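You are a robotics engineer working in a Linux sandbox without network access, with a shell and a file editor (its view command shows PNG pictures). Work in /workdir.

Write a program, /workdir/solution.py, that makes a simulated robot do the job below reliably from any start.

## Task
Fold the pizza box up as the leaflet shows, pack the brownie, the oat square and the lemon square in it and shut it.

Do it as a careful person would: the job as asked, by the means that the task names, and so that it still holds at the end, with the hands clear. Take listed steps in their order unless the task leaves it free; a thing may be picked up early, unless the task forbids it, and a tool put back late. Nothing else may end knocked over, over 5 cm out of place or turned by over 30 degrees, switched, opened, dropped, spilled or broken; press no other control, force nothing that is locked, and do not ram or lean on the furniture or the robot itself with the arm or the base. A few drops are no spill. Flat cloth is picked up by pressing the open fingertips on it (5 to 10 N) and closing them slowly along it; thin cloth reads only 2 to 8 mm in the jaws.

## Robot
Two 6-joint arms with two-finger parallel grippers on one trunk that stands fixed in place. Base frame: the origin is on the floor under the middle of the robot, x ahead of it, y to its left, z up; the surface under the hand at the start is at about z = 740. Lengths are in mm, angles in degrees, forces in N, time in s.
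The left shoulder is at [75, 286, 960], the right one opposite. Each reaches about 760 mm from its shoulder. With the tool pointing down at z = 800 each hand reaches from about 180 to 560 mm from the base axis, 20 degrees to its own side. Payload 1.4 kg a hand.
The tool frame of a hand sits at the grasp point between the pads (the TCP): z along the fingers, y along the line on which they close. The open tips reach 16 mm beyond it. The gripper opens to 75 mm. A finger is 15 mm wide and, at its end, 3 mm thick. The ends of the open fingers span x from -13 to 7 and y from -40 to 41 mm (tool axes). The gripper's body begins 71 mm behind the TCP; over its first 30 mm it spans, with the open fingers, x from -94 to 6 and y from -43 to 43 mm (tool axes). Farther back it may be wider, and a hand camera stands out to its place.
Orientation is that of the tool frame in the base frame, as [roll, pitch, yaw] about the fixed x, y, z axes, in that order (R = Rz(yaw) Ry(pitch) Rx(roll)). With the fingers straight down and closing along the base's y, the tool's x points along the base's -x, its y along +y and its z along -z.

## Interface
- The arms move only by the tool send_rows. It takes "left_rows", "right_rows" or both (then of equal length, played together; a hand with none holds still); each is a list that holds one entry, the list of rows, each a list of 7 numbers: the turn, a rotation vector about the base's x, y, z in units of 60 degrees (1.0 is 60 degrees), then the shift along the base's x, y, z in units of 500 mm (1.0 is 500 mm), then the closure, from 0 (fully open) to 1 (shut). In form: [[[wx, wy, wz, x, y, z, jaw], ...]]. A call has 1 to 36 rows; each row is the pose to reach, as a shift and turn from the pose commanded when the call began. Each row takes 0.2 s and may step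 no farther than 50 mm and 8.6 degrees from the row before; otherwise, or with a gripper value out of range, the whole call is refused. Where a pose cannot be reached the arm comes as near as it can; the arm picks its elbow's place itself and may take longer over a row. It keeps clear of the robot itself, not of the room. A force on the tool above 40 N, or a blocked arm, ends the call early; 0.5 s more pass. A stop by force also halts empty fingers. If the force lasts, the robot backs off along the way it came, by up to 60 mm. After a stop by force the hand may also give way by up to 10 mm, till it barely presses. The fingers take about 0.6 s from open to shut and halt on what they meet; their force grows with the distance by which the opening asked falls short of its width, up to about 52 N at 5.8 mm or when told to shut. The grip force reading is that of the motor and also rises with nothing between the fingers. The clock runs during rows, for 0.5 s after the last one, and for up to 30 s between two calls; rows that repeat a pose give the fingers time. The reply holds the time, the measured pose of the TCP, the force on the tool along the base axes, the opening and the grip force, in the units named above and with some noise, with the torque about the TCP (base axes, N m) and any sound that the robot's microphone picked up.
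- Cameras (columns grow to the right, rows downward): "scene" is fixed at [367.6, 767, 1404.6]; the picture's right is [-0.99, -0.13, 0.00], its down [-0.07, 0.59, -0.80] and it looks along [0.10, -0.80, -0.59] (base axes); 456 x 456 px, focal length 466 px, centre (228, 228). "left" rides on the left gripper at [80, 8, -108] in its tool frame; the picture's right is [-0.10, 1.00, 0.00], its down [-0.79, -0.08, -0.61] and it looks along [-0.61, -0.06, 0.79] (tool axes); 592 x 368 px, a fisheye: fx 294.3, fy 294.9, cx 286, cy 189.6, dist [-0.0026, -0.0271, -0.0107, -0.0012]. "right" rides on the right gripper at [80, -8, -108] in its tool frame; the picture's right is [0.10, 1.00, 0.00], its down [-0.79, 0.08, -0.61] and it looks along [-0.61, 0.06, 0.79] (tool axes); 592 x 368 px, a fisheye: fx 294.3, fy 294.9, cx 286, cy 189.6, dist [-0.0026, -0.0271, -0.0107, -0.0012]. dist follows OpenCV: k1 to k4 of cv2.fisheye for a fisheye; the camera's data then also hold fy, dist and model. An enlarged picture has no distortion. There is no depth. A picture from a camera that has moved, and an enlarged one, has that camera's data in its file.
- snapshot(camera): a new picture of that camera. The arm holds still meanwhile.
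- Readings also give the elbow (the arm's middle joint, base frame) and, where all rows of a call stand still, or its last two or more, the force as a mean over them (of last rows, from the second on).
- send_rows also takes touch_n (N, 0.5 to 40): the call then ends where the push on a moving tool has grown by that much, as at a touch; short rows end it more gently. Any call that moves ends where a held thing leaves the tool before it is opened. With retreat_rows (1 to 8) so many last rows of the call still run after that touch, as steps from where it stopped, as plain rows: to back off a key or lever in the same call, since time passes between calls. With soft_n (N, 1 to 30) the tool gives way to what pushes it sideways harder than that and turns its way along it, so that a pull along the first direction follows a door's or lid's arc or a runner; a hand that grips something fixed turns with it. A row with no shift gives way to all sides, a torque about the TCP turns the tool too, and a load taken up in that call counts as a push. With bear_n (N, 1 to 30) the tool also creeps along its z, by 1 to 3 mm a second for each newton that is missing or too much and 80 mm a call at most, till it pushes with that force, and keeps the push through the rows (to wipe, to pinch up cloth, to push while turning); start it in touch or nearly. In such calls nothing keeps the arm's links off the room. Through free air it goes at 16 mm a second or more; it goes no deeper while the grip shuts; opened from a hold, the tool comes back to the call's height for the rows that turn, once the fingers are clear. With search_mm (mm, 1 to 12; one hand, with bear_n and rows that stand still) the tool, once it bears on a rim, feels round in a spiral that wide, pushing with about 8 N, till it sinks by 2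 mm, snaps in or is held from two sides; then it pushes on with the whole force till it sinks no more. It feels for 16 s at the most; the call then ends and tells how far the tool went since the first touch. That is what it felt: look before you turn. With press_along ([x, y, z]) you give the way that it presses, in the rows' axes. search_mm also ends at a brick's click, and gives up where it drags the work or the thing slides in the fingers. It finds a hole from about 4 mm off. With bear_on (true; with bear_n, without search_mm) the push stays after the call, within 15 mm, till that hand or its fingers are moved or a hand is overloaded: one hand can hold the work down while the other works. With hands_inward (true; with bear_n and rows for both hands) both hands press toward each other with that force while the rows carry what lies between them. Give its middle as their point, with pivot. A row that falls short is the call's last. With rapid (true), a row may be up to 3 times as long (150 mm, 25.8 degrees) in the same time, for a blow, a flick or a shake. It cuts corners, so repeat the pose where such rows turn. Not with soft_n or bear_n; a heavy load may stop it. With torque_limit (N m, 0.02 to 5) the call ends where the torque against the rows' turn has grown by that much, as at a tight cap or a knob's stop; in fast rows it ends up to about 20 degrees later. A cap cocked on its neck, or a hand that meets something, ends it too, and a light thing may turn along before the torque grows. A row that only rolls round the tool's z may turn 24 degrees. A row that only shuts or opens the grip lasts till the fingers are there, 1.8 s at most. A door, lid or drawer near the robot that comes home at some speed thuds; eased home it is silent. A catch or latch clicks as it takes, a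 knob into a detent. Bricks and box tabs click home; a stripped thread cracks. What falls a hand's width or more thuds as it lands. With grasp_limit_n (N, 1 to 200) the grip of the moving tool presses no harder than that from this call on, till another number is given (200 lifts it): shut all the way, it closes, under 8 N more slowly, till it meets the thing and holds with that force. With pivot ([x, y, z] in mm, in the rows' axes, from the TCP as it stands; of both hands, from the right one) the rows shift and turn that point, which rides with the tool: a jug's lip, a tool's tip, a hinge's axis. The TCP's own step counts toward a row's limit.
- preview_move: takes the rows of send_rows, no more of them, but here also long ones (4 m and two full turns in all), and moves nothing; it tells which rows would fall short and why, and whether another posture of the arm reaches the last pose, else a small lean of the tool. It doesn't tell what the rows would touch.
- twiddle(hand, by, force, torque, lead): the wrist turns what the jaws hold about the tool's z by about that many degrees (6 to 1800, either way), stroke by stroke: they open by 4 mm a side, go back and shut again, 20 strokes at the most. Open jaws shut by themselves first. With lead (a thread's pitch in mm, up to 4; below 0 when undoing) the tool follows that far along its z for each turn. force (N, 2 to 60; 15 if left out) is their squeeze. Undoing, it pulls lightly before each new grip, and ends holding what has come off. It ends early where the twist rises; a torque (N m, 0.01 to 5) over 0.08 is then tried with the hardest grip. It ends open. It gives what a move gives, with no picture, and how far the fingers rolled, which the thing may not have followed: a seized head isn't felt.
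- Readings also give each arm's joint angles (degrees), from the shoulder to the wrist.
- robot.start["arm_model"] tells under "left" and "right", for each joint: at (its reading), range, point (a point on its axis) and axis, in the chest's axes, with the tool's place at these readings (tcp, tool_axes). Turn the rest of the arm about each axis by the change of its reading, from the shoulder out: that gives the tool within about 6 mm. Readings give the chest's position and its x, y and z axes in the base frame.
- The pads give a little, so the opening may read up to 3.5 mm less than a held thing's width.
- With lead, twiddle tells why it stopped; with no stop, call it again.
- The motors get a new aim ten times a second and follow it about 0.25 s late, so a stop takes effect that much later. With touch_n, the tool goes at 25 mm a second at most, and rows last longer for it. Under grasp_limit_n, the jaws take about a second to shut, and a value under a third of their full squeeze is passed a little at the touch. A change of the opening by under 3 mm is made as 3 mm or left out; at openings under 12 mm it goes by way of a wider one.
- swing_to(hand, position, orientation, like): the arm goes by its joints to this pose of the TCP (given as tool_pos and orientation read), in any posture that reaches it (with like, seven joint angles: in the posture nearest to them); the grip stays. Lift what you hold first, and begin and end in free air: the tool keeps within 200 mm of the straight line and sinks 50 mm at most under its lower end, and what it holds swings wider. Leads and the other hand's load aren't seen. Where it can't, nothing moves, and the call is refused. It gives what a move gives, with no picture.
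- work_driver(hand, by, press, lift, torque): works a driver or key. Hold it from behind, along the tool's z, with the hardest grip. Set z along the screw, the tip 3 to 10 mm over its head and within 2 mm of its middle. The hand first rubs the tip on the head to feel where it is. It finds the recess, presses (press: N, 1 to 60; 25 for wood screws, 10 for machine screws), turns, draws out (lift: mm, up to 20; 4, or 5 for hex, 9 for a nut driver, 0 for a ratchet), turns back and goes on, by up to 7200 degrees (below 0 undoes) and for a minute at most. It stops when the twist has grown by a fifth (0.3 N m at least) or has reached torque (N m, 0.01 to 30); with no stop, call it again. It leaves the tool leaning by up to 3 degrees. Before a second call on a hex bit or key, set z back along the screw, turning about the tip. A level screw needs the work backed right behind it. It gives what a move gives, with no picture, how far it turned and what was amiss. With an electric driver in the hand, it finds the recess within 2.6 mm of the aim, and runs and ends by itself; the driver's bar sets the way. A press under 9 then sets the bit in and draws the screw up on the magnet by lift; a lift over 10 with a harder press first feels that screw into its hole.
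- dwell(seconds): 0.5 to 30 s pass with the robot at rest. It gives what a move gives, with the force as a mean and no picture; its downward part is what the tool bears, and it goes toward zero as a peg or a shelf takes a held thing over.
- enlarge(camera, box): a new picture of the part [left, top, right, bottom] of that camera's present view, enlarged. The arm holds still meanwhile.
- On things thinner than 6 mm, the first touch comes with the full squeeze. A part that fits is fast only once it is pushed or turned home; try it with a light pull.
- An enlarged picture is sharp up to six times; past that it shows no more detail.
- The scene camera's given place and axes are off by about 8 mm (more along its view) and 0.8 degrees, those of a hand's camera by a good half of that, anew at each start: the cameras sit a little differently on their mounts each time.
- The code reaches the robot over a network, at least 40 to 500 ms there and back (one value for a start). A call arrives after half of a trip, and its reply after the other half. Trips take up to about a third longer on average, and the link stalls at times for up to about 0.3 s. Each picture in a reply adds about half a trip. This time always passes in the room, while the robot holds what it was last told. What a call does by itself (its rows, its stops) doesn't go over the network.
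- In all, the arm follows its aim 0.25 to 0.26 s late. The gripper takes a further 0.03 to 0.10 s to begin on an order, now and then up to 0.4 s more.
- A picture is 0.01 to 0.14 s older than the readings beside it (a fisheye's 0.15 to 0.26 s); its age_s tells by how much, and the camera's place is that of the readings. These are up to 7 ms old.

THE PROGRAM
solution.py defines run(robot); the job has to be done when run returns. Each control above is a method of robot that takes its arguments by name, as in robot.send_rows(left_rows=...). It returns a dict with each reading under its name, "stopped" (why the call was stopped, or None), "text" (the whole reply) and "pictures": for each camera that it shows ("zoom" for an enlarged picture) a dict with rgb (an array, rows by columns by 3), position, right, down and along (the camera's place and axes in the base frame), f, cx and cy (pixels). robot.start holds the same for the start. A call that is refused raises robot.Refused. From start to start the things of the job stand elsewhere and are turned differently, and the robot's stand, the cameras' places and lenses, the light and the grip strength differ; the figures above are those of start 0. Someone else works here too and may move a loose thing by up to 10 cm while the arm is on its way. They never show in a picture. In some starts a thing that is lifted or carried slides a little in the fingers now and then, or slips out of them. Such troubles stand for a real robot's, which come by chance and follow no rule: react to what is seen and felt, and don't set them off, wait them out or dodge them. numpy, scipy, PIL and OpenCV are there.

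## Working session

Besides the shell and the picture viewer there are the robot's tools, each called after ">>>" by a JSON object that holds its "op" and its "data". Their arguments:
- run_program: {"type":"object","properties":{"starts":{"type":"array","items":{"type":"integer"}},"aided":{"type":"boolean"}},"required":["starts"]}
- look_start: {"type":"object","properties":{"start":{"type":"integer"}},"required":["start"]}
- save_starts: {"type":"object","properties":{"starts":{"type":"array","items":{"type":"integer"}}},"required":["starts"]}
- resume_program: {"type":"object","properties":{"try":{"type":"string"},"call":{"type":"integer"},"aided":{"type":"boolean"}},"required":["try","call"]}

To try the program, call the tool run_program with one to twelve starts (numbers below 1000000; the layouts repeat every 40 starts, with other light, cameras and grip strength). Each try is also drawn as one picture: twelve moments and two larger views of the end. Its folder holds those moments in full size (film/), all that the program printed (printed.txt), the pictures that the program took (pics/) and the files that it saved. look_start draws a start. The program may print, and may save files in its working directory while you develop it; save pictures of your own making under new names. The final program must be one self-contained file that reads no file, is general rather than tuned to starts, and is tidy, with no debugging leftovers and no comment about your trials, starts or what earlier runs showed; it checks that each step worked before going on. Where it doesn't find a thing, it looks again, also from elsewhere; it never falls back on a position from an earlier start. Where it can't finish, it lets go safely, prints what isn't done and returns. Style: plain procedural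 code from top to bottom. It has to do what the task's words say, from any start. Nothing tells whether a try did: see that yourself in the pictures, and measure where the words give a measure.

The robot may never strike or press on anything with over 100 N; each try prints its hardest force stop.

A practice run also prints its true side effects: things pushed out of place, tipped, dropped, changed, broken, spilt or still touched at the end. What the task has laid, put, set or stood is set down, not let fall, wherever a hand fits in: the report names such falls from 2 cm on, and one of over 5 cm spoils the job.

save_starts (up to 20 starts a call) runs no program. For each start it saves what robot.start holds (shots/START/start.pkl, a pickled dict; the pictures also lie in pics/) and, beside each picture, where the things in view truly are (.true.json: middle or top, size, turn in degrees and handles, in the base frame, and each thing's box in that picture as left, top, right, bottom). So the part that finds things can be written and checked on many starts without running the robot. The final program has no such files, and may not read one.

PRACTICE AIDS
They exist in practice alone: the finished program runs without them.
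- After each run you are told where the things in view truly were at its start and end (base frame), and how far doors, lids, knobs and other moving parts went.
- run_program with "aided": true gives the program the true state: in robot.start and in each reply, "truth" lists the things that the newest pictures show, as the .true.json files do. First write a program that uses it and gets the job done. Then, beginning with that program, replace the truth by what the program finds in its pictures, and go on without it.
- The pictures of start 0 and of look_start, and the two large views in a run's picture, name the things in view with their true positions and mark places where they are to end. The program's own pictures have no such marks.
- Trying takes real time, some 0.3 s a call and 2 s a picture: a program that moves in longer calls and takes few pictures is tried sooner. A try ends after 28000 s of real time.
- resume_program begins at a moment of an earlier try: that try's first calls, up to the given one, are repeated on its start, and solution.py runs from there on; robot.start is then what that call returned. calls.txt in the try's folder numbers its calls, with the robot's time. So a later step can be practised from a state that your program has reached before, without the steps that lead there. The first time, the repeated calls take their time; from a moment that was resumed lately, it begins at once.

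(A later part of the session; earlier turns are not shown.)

```bash
cd /workdir && wc src/*.py && cat src/a_arm.py src/b_box.py
```

```text
   334   2087  14436 src/a_arm.py
   266   1646  11819 src/b_box.py
   286   2066  14742 src/c_see.py
   177   1016   8531 src/d_look.py
   522   4101  27271 src/e_fold.py
   422   2971  21033 src/f_pack.py
    47    209   1854 src/g_run.py
   145    557   8058 src/z_dev.py
  2199  14653 107744 total
"""Fold the pizza box as its leaflet shows, pack the three cakes in it and shut it.

Lengths are in mm, forces in N. The box frame has its origin on the table under the middle of the
box's floor, x across the box and y toward the lid.
"""
import re
from contextlib import suppress
from itertools import cycle, product

import cv2
import numpy as np
from scipy.ndimage import binary_opening, map_coordinates
from scipy.optimize import least_squares
from scipy.spatial import cKDTree
from scipy.spatial.transform import Rotation

HANDS = ('left', 'right')
OTHER = {'left': 'right', 'right': 'left'}
SIGN = {'left': 1, 'right': -1}
TABLE = 740.0
X_AXIS, Y_AXIS, UP = np.eye(3)
DOWN = np.diag([-1.0, 1.0, -1.0])
S = {}  # what is known just now: the robot, its arms, the box and the room round it


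class Setback(Exception):
    """A move or a step did not go as planned."""


class Unfinished(Exception):
    """The job cannot be taken further."""


def sind(a):
    return np.sin(np.radians(a))


def cosd(a):
    return np.cos(np.radians(a))


def norm(v):
    return np.linalg.norm(v, axis=-1)


def rot(w):
    w = np.asarray(w, float)
    return Rotation.from_rotvec(w.reshape(-1, 3)).as_matrix().reshape(w.shape[:-1] + (3, 3))


def turn(axis, degrees):
    return rot(np.radians(np.asarray(degrees, float))[..., None] * axis)


def rotvec(R):
    return Rotation.from_matrix(R.reshape(-1, 3, 3)).as_rotvec().reshape(R.shape[:-1])


def times(R, v):
    return (R @ np.asarray(v, float)[..., None])[..., 0]


def inverse(R):
    return np.swapaxes(R, -1, -2)


# ---------------------------------------------------------------- the arms

Q_ZERO = np.radians([0, 0, 90, 0, 90, 0])
Q_LOW = np.radians([-148, -88, 2, -88, 2, -118])
Q_HIGH = np.radians([173, 118, 175, 88, 178, 118])
JOINTS = np.array([[60, 0, 919.1], [80, 0, 960], [80, 0, 1224], [325, 0, 1284], [399, 0, 1284], [434.3, 0, 1284]])
TCP = np.array([565.3, 0, 1240])
TOOL = np.array([[0, 0, 1.0], [0, 1, 0], [-1, 0, 0]])
TIP = np.array([0, 0, 14.0])  # the fingertips in the tool frame
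MASSES = [(1, 1.24, (80, 0, 1092)), (2, 0.85, (202.5, 0, 1254)), (3, 0.46, (362, 0, 1284)),
          (4, 0.35, (434.3, 0, 1284)), (5, 0.7, (480.3, 0, 1280))]  # link, kg, place
STIFFNESS = np.array([80, 80, 80, 10, 10, 10.0])  # N m per radian
FRICTION = np.radians([0.45, 0.85, 0.55, 0.3, 0.45, 0.45])  # how far the joints trail their command
LASH = np.array([0.185, 0.03, 0.05, 0.05, 0.04, 0.08])  # how far they trail their reading, degrees
Q_USUAL = np.radians([20, 25, 85, 70, 90, 0])
# Errors of an arm, as expected and their spread. Rows: the joints' offsets, their bend per N m of weight, their play
# under it and their drift per radian (degrees); the shift and turn of the camera on its mount, and of the arm's foot.
ERRORS = np.array([[0, 0.7, -0.3, 0, 0, 0], [0, 0, 0.22, 0, 0, 0], [0, 0, 0, 0.2, 0.05, 0.35],
                   [0, 0, -0.4, -0.55, -0.4, 0], [0, 0, 0, 0, 0, 0], [5, 0, -2.5, 0, -1.2, 0]])
ERROR_SPREAD = np.array([[0.7, 0.7, 0.7, 2, 2, 2], [0, 0, 0.03, 0, 0.3, 0], [0, 0, 0, 0.2, 0, 0.3],
                         [0.3, 0.3, 0.3, 0.3, 0.3, 0.3], [3, 3, 4, 0.35, 0.35, 0.35], [15, 8, 5, 0.4, 0.6, 0]])
AS_READ = 0 * ERRORS  # the arm as the robot takes it to be


def foot(hand, errors=None):
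    """Turn and shift that take an arm to its place on the trunk."""
    shift, tilt = np.split((S['errors'][hand] if errors is None else errors)[5], 2)
    R, pivot = rot(np.radians(tilt)), np.array([60, 0, 900])
    return R, pivot - R @ pivot + shift + [0, 300 * SIGN[hand], 0]


def links(hand, q, errors=None):
    """Turn and shift of each link, and the point and direction of each joint's axis."""
    s = SIGN[hand]
    axes = np.array([[0, 0, -s], [0, 1, 0], [0, 1, 0], [0, 1, 0], [0, 0, s], [-s, 0, 0]], float)
    turns, (R, t), out = rot((q - Q_ZERO)[..., None] * axes), foot(hand, errors), []
    for i in range(6):
        point = R @ JOINTS[i] + t + 0 * q[..., :3]
        R = R @ turns[..., i, :, :]
        t = point - R @ JOINTS[i]
        out.append((R, t, point, R @ axes[i]))
    return out


def forward(hand, q, errors=None):
    R, t = links(hand, q, errors)[5][:2]
    return R @ TCP + t, R @ TOOL


def backward(hand, p, R, errors=None):
    """Joint angles for a tool pose, and their margin to the limits in degrees (below 0: out of reach)."""
    s, (R0, t0) = SIGN[hand], foot(hand, errors)
    c = (p + R @ [-44, 0, -166.3] - t0) @ R0 - [60, 0, 960]
    az = np.arctan2(c[..., 1], c[..., 0])
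    ca, sa = np.cos(az)[..., None], np.sin(az)[..., None]
    M = R0.T @ R @ TOOL.T
    m0, m1 = ca * M[..., 0, :] + sa * M[..., 1, :], ca * M[..., 1, :] - sa * M[..., 0, :]
    pitch = (np.arctan2(-M[..., 2, 0], m0[..., 0]) + np.pi / 2) % (2 * np.pi) - np.pi / 2
    r, z = np.hypot(c[..., 0], c[..., 1]) - 20 - 74 * np.cos(pitch), c[..., 2] + 74 * np.sin(pitch)
    d = np.hypot(r, z)
    upper = np.arctan2(r, z) - np.arccos(np.clip((264 ** 2 + d * d - 252.24 ** 2) / (528 * d), -1, 1))
    fore = np.arctan2(r - 264 * np.sin(upper), z - 264 * np.cos(upper)) % (2 * np.pi) - np.radians(76.24)
    q = np.stack([-s * az, upper, fore - upper + np.pi / 2, pitch - fore,
                  np.pi / 2 + s * np.arcsin(np.clip(m1[..., 0], -1, 1)), -s * np.arctan2(-m1[..., 2], m1[..., 1])], -1)
    return q, np.minimum(np.degrees(np.minimum(q - Q_LOW, Q_HIGH - q)).min(-1), (514 - d) / 2)


def torques(L, point, force):
    """Joint torques (N m) of a force at a point."""
    return np.stack([(np.cross(axis, point - at) * force).sum(-1) for _, _, at, axis in L], -1) / 1000


def weight_torques(hand, q):
    L = links(hand, q)
    return sum(torques(L, L[i][0] @ c + L[i][1], -9.81 * m * UP) * (np.arange(6) <= i) for i, m, c in MASSES)


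def misreading(hand, q, lag=0.0, errors=None, tau=None):
    """True minus read joint angles; `lag` is how far the readings are behind their command, `tau` the load."""
    offset, bend, play, drift = (S['errors'][hand] if errors is None else errors)[:4]
    tau = weight_torques(hand, q) if tau is None else tau
    return np.radians(offset + bend * tau + play * np.tanh(tau / 0.05) + drift * (q - Q_USUAL) - LASH * np.tanh(lag / 0.0026))


def read_joints(hand):
    R = Rotation.from_euler('xyz', S['reply'][hand + '_orientation'], degrees=True).as_matrix()
    return backward(hand, np.array(S['reply'][hand + '_tool_pos']), R, AS_READ)[0]


def true_joints(hand):
    q = read_joints(hand)
    lag = S[hand]['sent'] - q
    return q + misreading(hand, q, lag, tau=weight_torques(hand, q) - STIFFNESS * lag * S[hand]['F'].any())


def opening(hand):
    return S['reply'][hand + '_gripper_width']


def take_over(hand, w):
    """Go on from where the arm is read to be."""
    q = read_joints(hand)
    S[hand] = dict(sent=q, aim=q + misreading(hand, q), lead=np.zeros(6), w=w, F=np.zeros(3), off=np.zeros(3), adrift=True)


# ---------------------------------------------------------------- moving

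def pose(p, R, w=None, off=TIP, F=(0, 0, 0), n=0):
    """A waypoint: the tool's point `off` is at p and pushes with F; the jaws are w apart; n rows lead there."""
    return dict(p=np.array(p, float), R=R, w=w, off=np.array(off, float), F=np.array(F, float), n=n)


def shifted(k, by, **changes):
    return dict(k, p=k['p'] + by, **changes)


def sided(s, way):
    """A way as it is (s = 1), or its mirror image across the box for the other hand (s = -1)."""
    M, N = np.diag([s, 1, 1]), np.diag([1, s, 1])
    return [dict(k, p=M @ k['p'], R=M @ k['R'] @ N, off=N @ k['off'], F=M @ k['F']) for k in way]


def leaning(tilt, pitch, spin=180):
    """A tool turned about the upright, then leant toward the box's right and toward its front."""
    return turn(X_AXIS, tilt) @ turn(Y_AXIS, pitch) @ turn(UP, spin) @ DOWN


def on_box(way):
    c, R = S['place']
    return [dict(k, p=c + R @ k['p'], R=R @ k['R'], F=R @ k['F']) for k in way]


def tool_poses(way):
    return np.array([k['p'] - k['R'] @ k['off'] for k in way]), np.array([k['R'] for k in way])


def call(control, **arguments):
    """Use one of the robot's controls, and count the clicks that are heard meanwhile."""
    reply = getattr(S['robot'], control)(**arguments)
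    S['clicks'] += reply['text'].count('click')
    return reply


def send(jobs, pace=11, resumes=3, **options):
    """Play rows of joint targets and openings, for one hand or both. Card that leaves the jaws does not end them."""
    parts, tables = 0, {}
    for hand, rows in jobs.items():
        Q = np.vstack([S[hand]['sent'], rows[:, :6]])
        p, R = forward(hand, Q)
        parts = np.max([parts + 0 * rows[:, 0], norm(np.diff(p, axis=0)) / 44,
                        np.degrees(norm(rotvec(R[1:] @ inverse(R[:-1])))) / 7.8,
                        np.degrees(abs(np.diff(Q, axis=0))).max(1) / pace], 0)
    steps = np.concatenate([i + np.arange(1, m + 1) / m for i, m in enumerate(parts.astype(int) + 1)])
    fine = {hand: np.array([np.interp(steps, range(len(rows) + 1), np.r_[first, column]) for first, column
                            in zip(S[hand]['sent'], rows.T)] + [rows[np.ceil(steps - 1e-6).astype(int) - 1, 6]]).T
            for hand, rows in jobs.items()}
    for first in range(0, len(steps), 36):
        for hand in jobs:
            chunk = fine[hand][first:first + 36]
            (p0, R0), (p, R) = forward(hand, S[hand]['sent'], AS_READ), forward(hand, chunk[:, :6], AS_READ)
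            table = np.c_[np.degrees(rotvec(R @ R0.T)) / 60, (p - p0) / 500, np.clip(1 - chunk[:, 6] / 75, 0, 1)]
            tables[hand + '_rows'] = [table.tolist()]
            S[hand].update(sent=chunk[-1, :6], w=chunk[-1, 6])
        S['reply'] = reply = call('send_rows', **options, **tables)
        short = re.search(r'\(row (\d+): ([^;]*); short by', reply['text'])
        if reply['stopped'] and 'held thing' in reply['stopped'] and resumes:
            row = min(first + int(re.search(r'\d+', reply['stopped'])[0]), len(steps) - 1)
            pressing = {hand: np.r_[S[hand]['sent'], S[hand]['w']][None] for hand in HANDS
                        if hand not in jobs and S[hand]['F'].any()}
            for hand in HANDS:
                S[hand].update(sent=read_joints(hand), adrift=True)
            if pressing:
                send(pressing)
            return send({hand: rows[row:] for hand, rows in fine.items()}, pace, resumes - 1, **options)
        if reply['stopped'] or short:
            for hand in HANDS if reply['stopped'] else jobs:
                take_over(hand, 0 if S[hand]['w'] == 0 else opening(hand))
                if not reply['stopped']:
                    S[hand]['sent'] = fine[hand][first + int(short[1]) - 1, :6]
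            S['margin'] = min(S['margin'] + 4 * ('body' in reply['text']), 18)
            raise Setback(reply['stopped'] or short[2])


def swing_true(hand):
    """After a stop or a shortfall, make the arm's command the one that is kept here."""
    p, R = forward(hand, S[hand]['sent'], AS_READ)
    try:
        S['reply'] = call(
            'swing_to', hand=hand, position=p.tolist(), like=list(S['reply'][hand + '_joint angles']),
            orientation=Rotation.from_matrix(R).as_euler('xyz', degrees=True).tolist())
        S[hand]['adrift'] = False
    except S['robot'].Refused as refusal:
        print('Refused:', refusal)


def follow(jobs, wait=0, **options):
    """Take the arms through true joint angles, allowing for misreading and friction."""
    rows = {}
    for hand, (Q, W, push) in jobs.items():
        arm, lead = S[hand], []
        for step in np.diff(np.vstack([arm['aim'], Q]), axis=0):
            arm['lead'] = np.clip(arm['lead'] + 3 * step, -FRICTION, FRICTION)
            lead.append(arm['lead'])
        aims = np.c_[np.clip(Q - misreading(hand, Q) + lead + push, Q_LOW + 0.02, Q_HIGH - 0.02), W]
        rows[hand], arm['aim'] = np.vstack([aims] + [aims[-1]] * wait), Q[-1]
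    send(rows, **options)


def overshoot(hand, Q, point, force):
    """How far the soft joints must be aimed beyond Q to push with that force."""
    push = torques(links(hand, Q), point, force) / STIFFNESS
    return push * np.minimum(1, 76 / (norm(forward(hand, Q + push)[0] - forward(hand, Q)[0]) + 1e-9))[..., None]


def straight(hand, way, step, swing):
    """Joint angles, openings and pushes that lead straight from waypoint to waypoint."""
    arm, rows = S[hand], []
    (p, R), w, F, off = forward(hand, arm['aim']), arm['w'], arm['F'], arm['off']
    for k in way:
        start, v = p + R @ k['off'], rotvec(k['R'] @ R.T)
        far = max(norm(k['p'] - start), norm(k['p'] - k['R'] @ k['off'] - p))
        n = k['n'] or int(max(far / step, np.degrees(norm(v)) / swing, norm(k['F'] - F) / 3.5)) + 1
        w = w if k['w'] is None else k['w']
        for t in np.arange(1, n + 1) / n:
            Rt, c = rot(v * t) @ R, start + (k['p'] - start) * t
            rows.append((c - Rt @ k['off'], Rt, w, c + Rt @ (off - k['off']) * (1 - t), F + (k['F'] - F) * t))
        p, R, F, off = rows[-1][0], rows[-1][1], k['F'], k['off']
    P, R, W, touch, forces = (np.array(column) for column in zip(*rows))
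    Q, margin = backward(hand, P, R)
    if margin.min() < -1:
        raise Setback('a pose is beyond the %s arm' % hand)
    return Q, W, overshoot(hand, Q, touch, forces)


def move_hands(ways, step=30, swing=6.5, **options):
    loaded = max(norm(k['F']) for hand, way in ways.items() for k in way + [S[hand]]) > 6
    follow({hand: straight(hand, way, step, swing) for hand, way in ways.items()}, pace=6 if loaded else 11, **options)
    for hand, way in ways.items():
        S[hand].update(F=way[-1]['F'], off=way[-1]['off'])


def move(hand, way, **options):
    move_hands({hand: way}, **options)


def work(hand, way, **options):
    move(hand, on_box(way), **options)


def fingertips(hand):
    p, R = forward(hand, true_joints(hand))
    return p + R @ TIP


def touching(hand):
    """Where that point of the tool is which its last waypoint was about."""
    p, R = forward(hand, true_joints(hand))
    return p + R @ S[hand]['off']


def pushing(hand):
    """The force with which the tool pushes, from how far the joints stay behind their command."""
    q, trust = read_joints(hand), 1 / np.array([0.4, 1.3, 0.8, 0.1, 0.08, 0.08])
    p, R = forward(hand, q)
    J = torques(links(hand, q), p + R @ S[hand]['off'], np.eye(3)).T
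    return np.linalg.lstsq(J * trust[:, None], STIFFNESS * (S[hand]['sent'] - q) * trust, rcond=None)[0]


# ---------------------------------------------------------------- the box

def mirrored(half):
    return half + [(-x, y) for x, y in half[::-1]]


def flipped(s, outline):
    return [(s * x, y) for x, y in outline]


# Each panel: its parent, a point of its crease, the way out from there and its outline, all as it lies flat.
PANELS = {'floor': (None, (0, 0), (0, 1), mirrored([(76.5, 81.6), (76.5, -81.6)])),
          'front wall': ('floor', (0, -81.6), (0, -1), mirrored([(76.3, -81.6), (76.3, -128.6)])),
          'wall top': ('front wall', (0, -128.6), (0, -1), mirrored([(72.4, -128.6), (72, -135.3)])),
          'inner wall': ('wall top', (0, -135.3), (0, -1), mirrored([(72, -135.3), (69.6, -178.4)])),
          'back wall': ('floor', (0, 81.6), (0, 1), mirrored([(75.5, 128.9), (75.5, 81.6)])),
          'lid': ('back wall', (0, 128.9), (0, 1), mirrored([(72, 280.4), (72, 128.9)])),
          'lid flap': ('lid', (0, 280.4), (0, 1), mirrored([(54.8, 318.5), (66.4, 280.4)]))}
LATCHED = {'front wall': 89.4, 'wall top': 84, 'inner wall': 96, 'left side': 89.5, 'right side': 89.5,
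           'left front ear': 90, 'right front ear': 90}  # the angles that the tabs in their slots fix
SIDE = {-1: 'left', 1: 'right'}
for s, name in SIDE.items():
    PANELS[name + ' side'] = ('floor', (76.5 * s, 0), (s, 0), flipped(
        s, [(76.5, 78.25), (121.9, 78.25), (121.9, -78.25), (76.5, -78.25)]))
    PANELS[name + ' front ear'] = (name + ' side', (0, -78.25), (0, -1), flipped(
        s, [(78.6, -78.25), (119.9, -78.25), (119.8, -117.2), (109.6, -136.9), (78.6, -136.9)]))
    PANELS[name + ' back ear'] = (name + ' side', (0, 78.25), (0, 1), flipped(
        s, [(78.7, 78.25), (78.7, 131.9), (110.5, 131.9), (120, 112.4), (120, 78.25)]))
    PANELS[name + ' lid wing'] = ('lid', (72 * s, 0), (s, 0), flipped(
        s, [(72, 273), (109.7, 258.1), (109.8, 176.7), (102.6, 162.3), (94.8, 150), (86.9, 141.1), (79, 135.9),
            (72, 134.2)]))


def panel_frames(angles):
    """Turn and shift that take each panel from flat to its place in the box frame."""
    frames = {}
    for name, (parent, crease, out, _) in PANELS.items():
        R0, t0 = frames[parent] if parent else (np.eye(3), np.zeros(3))
        crease, R = np.array([*crease, 1.5]), turn(np.array([out[1], -out[0], 0.0]), angles.get(name, 0))
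        frames[name] = (R0 @ R, t0 + R0 @ (crease - R @ crease))
    return frames


def spread(outline, step=8):
    """Points all over a panel."""
    P = np.array(outline, 'f4')
    grid = np.mgrid[P[:, 0].min():P[:, 0].max():step, P[:, 1].min():P[:, 1].max():step].reshape(2, -1).T
    points = [p for p in grid if cv2.pointPolygonTest(P, (float(p[0]), float(p[1])), False) > 0]
    for a, b in zip(P, np.roll(P, 1, 0)):
        points += list(np.linspace(a, b, int(norm(b - a) / step) + 2))
    return np.c_[points, np.full(len(points), 1.5)]


PANEL_POINTS = {name: spread(panel[3]) for name, panel in PANELS.items()}


def card_points(angles, skip=()):
    return np.vstack([PANEL_POINTS[name] @ R.T + t for name, (R, t) in panel_frames(angles).items() if name not in skip])


def placed(x, y, yaw):
    return np.array([x, y, TABLE]), turn(UP, yaw)


def yaw_of(R):
    return np.degrees(np.arctan2(R[1, 0], R[0, 0]))


def spot_of(place):
    return np.array([*place[0][:2], yaw_of(place[1])])


def to_box(p):
    return (p - S['place'][0]) @ S['place'][1]


def from_box(p):
    return np.asarray(p, float) @ S['place'][1].T + S['place'][0]


# ---------------------------------------------------------------- keeping clear

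# The arm as balls (x, y, z, radius): a finger and the gripper in the tool frame, the rest on its links.
FINGER = np.array([(0, 2, 8, 6), (-8, 5, -15, 13), (-15, 9, -44, 20), (-50, 10, -50, 15), (-82, 11, -56, 15)], float)
PALM = np.array([(-20, 22, -78, 24), (-68, 22, -78, 24), (-20, -22, -78, 24), (-68, -22, -78, 24), (-44, 0, -105, 32),
                 (-44, 0, -135, 32), (-44, 0, -166, 32), (92, 0, -120, 22), (20, 0, -118, 10), (55, 0, -119, 10)], float)
LIMBS = {3: np.array([(399, 0, 1319, 40), (399, 0, 1349, 44), (325, 0, 1284, 38), (362, 0, 1314, 38)], float),
         2: np.array([(x, 0, 1284, 35) for x in (275, 225, 175, 125, 80)], float),
         1: np.array([(80, 0, z, 40) for z in (1224, 1145, 1066)], float)}
RADII = np.vstack([FINGER, FINGER, PALM, *LIMBS.values()])[:, 3]
CELL, MAP_CORNER, MAP_SHAPE = 4.0, np.array([0, -700.0]), (250, 350)  # the map of the table


def balls(hand, q, w, errors=None):
    L = links(hand, q, errors)
    R, p = L[5][0] @ TOOL, L[5][0] @ TCP + L[5][1]
    finger = FINGER[:, :3] + np.asarray(w, float)[..., None, None] * [0, 0.5, 0] + 0 * p[..., None, :]
    tool = np.concatenate([finger, finger * [1, -1, 1], PALM[:, :3] + 0 * p[..., None, :]], -2)
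    limbs = [B[:, :3] @ inverse(L[i][0]) + L[i][1][..., None, :] for i, B in LIMBS.items()]
    return np.concatenate([tool @ inverse(R) + p[..., None, :]] + limbs, -2)


def aimed_balls(hand, Q, w, push=0):
    """The arm where the robot takes it to be sent."""
    return balls(hand, Q - misreading(hand, Q) + push, w, AS_READ)


def on_map(distances, P):
    cell = np.clip(((P[..., :2] - MAP_CORNER) / CELL + 0.5).astype(int), 0, np.array(MAP_SHAPE) - 1)
    return distances[cell[..., 0], cell[..., 1]]


def off_body(hand, B):
    """Least distance of the balls from the robot's chest and shoulder."""
    d = np.minimum(np.hypot(np.maximum(B[..., 0] - 161, 0), np.maximum(B[..., 2] - 857, 0)),
                   np.hypot(B[..., 0] - 60, B[..., 1] - 300 * SIGN[hand]) - 66)
    return (d - RADII)[..., :-6].min(-1) - S['margin']


def leeway(hand, B):
    """The score of a way for its distance from the robot's body: a close one is poor, but will do."""
    d = off_body(hand, B).min()
    return max(2 * d, (d + 6) / 1.5)


def room(B):
    """Least distance of the balls from the table and the things on it."""
    d = B[..., 2] - TABLE - 3
    d[..., [0, 1, 5, 6]] = 999
    for distances, top in S['things']:
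        d = np.minimum(d, np.hypot(on_map(distances, B), np.maximum(B[..., 2] - top, 0)))
    return (d - RADII).min(-1)


def off_card(B, skip=()):
    """Least distance of the balls from the panels that stand up."""
    P = card_points(S['angles'], skip)
    P = np.vstack([from_box(P[P[:, 2] > 8]), np.zeros(3)])
    return (np.minimum(cKDTree(P).query(B, distance_upper_bound=120)[0], 120) - RADII).min(-1)


def apart(B, other):
    """Least distance of the balls from those of the other arm, in any of its poses."""
    A, C = B.reshape(-1, 3).astype('f4'), other.reshape(-1, 3).astype('f4')
    d = np.sqrt(np.maximum((A * A).sum(1)[:, None] + (C * C).sum(1) - 2 * A @ C.T, 0))
    d -= np.tile(RADII, len(C) // len(RADII)).astype('f4')
    return (d.min(1).reshape(B.shape[:-1]) - RADII).min(-1)


def arm_now(hand):
    """The arm where it is and where it is aimed."""
    return np.array([balls(hand, S[hand]['aim'], S[hand]['w']), balls(hand, S[hand]['sent'], S[hand]['w'], AS_READ)])


def reach(hand, way):
    """Joint angles, their margins and the balls along a way, and the balls where its forces aim the arm."""
    P, R = tool_poses(way)
    Q, margin = backward(hand, P, R)
    W = [k['w'] or 0 for k in way]
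    push = overshoot(hand, Q, np.array([k['p'] for k in way]), np.array([k['F'] for k in way]))
    return Q, margin, balls(hand, Q, W), aimed_balls(hand, Q, W, push)


def between(points):
    return np.vstack([np.linspace(a, b, int(np.degrees(abs(b - a).max()) / 3.5) + 2)[1:]
                      for a, b in zip(points[:-1], points[1:])])


def raised(hand, p, R, z):
    """Joint angles at the highest place up to z over a pose that the arm reaches."""
    Q, margin = backward(hand, p + np.linspace(0, max(z - p[2], 0), 9)[:, None] * UP, R + np.zeros((9, 1, 1)))
    return Q[max(np.cumprod(margin > 2).sum() - 1, 0)]


def travel(hand, target, wait=0):
    """Go to a waypoint in free air by a route that keeps clear of everything."""
    arm, dice = S[hand], np.random.default_rng(0)
    w = arm['w'] if target['w'] is None else target['w']
    start, end = forward(hand, arm['aim']), (target['p'] - target['R'] @ target['off'], target['R'])
    goal, margin = backward(hand, *end)
    if margin < -1:
        raise Setback('a pose is beyond the %s arm' % hand)
    other, best = arm_now(OTHER[hand]), (-np.inf, None)
    for attempt in range(160):
        heights = [0, 860, 900, 950][attempt] + np.zeros(2) if attempt < 4 else dice.uniform(800, 1000, 2)
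        a, b = raised(hand, *start, heights[0]), raised(hand, *end, heights[1])
        middle = (a + b) / 2 + (attempt > 3) * dice.normal(0, [0.3, 0.35, 0.25, 0.3, 0.25, 0.2])
        Q = between([arm['aim'], a, np.clip(middle, Q_LOW + 0.1, Q_HIGH - 0.1), b, goal])
        B = balls(hand, Q, max(w, arm['w']))
        tips = forward(hand, Q)[0][:, 2] - 14 - TABLE
        clear = np.min([room(B) * 2, off_body(hand, aimed_balls(hand, Q, 75)) * 2, off_card(B) * 1.5,
                        apart(B, other) - 5, tips], 0)
        score = clear.min() - min(clear[0], clear[-1], 30)
        if score > best[0]:
            best = (score, Q)
        if score > -3:
            break
    if best[0] < -20:
        raise Setback('no clear way for the %s arm' % hand)
    p, R = forward(hand, np.vstack([arm['aim'], best[1]]))
    cost = np.cumsum(np.maximum(norm(np.diff(p, axis=0)) / 38, np.degrees(norm(rotvec(R[1:] @ inverse(R[:-1])))) / 7.2))
    at = np.linspace(0, cost[-1], int(cost[-1]) + 2)[1:]
    Q = np.array([np.interp(at, np.r_[0, cost], np.r_[first, column]) for first, column in zip(arm['aim'], best[1].T)]).T
    arm['F'], arm['off'] = np.zeros(3), target['off']
    follow({hand: (Q, [w] * len(Q), 0)}, wait=wait)
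    if arm['adrift']:
        swing_true(hand)


def park(hand):
    """Take a hand out of the way, to its own side of the box."""
    y = np.clip(SIGN[hand] * S['place'][0][1] + 310, 330, 560)
    target = pose([250, y * SIGN[hand], 975], turn(UP, SIGN[hand] * (y - 300) / 6) @ DOWN, 75)
    if norm(fingertips(hand) - target['p']) > 60:
        travel(hand, target)


def lift_off(hand, height=70, w=None):
    """Stop pushing and go straight up."""
    p, R = forward(hand, S[hand]['aim'])
    top = forward(hand, raised(hand, p, R, p[2] + height))[0]
    move(hand, [pose(p + R @ TIP, R, w, n=3), pose(top + R @ TIP, R)])


def recover():
    """After a setback: let go and lift clear, last the hand that holds the box down."""
    for hand in sorted(HANDS, key=lambda hand: norm(S[hand]['F'])):
        for _ in range(3):
            try:
                if fingertips(hand)[2] < 880 or S[hand]['F'].any():
                    lift_off(hand, w=min(opening(hand) + 20, 75) if opening(hand) > 1 else 0)
                if S[hand]['adrift']:
                    swing_true(hand)
                break
            except (Setback, S['robot'].Refused):
                take_over(hand, opening(hand))


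def attempt(action, *arguments):
    """Do something, and tell whether it went through without a setback."""
    try:
        action(*arguments)
        return True
    except (Setback, S['robot'].Refused) as setback:
        print('Setback:', setback)
        recover()
        return False


def merit(hand, way, skip=None):
    """How safely the arm goes a way on the box (under 0: not at all), and its balls on it, as reached and as aimed."""
    way = on_box(way)
    margin = backward(hand, *tool_poses(way))[1].min()
    if margin < 0:
        return 4 * margin - 20, None
    _, _, B, aimed = reach(hand, way)
    score = min(4 * margin, 2 * room(B).min(), leeway(hand, aimed))
    if skip is not None and score > 0:
        score = min(score, 3 * off_card(B, skip).min())
    return score, np.stack([B, aimed], 1)


def best_of(plans):
    return max(plans, key=lambda plan: plan[0])
```

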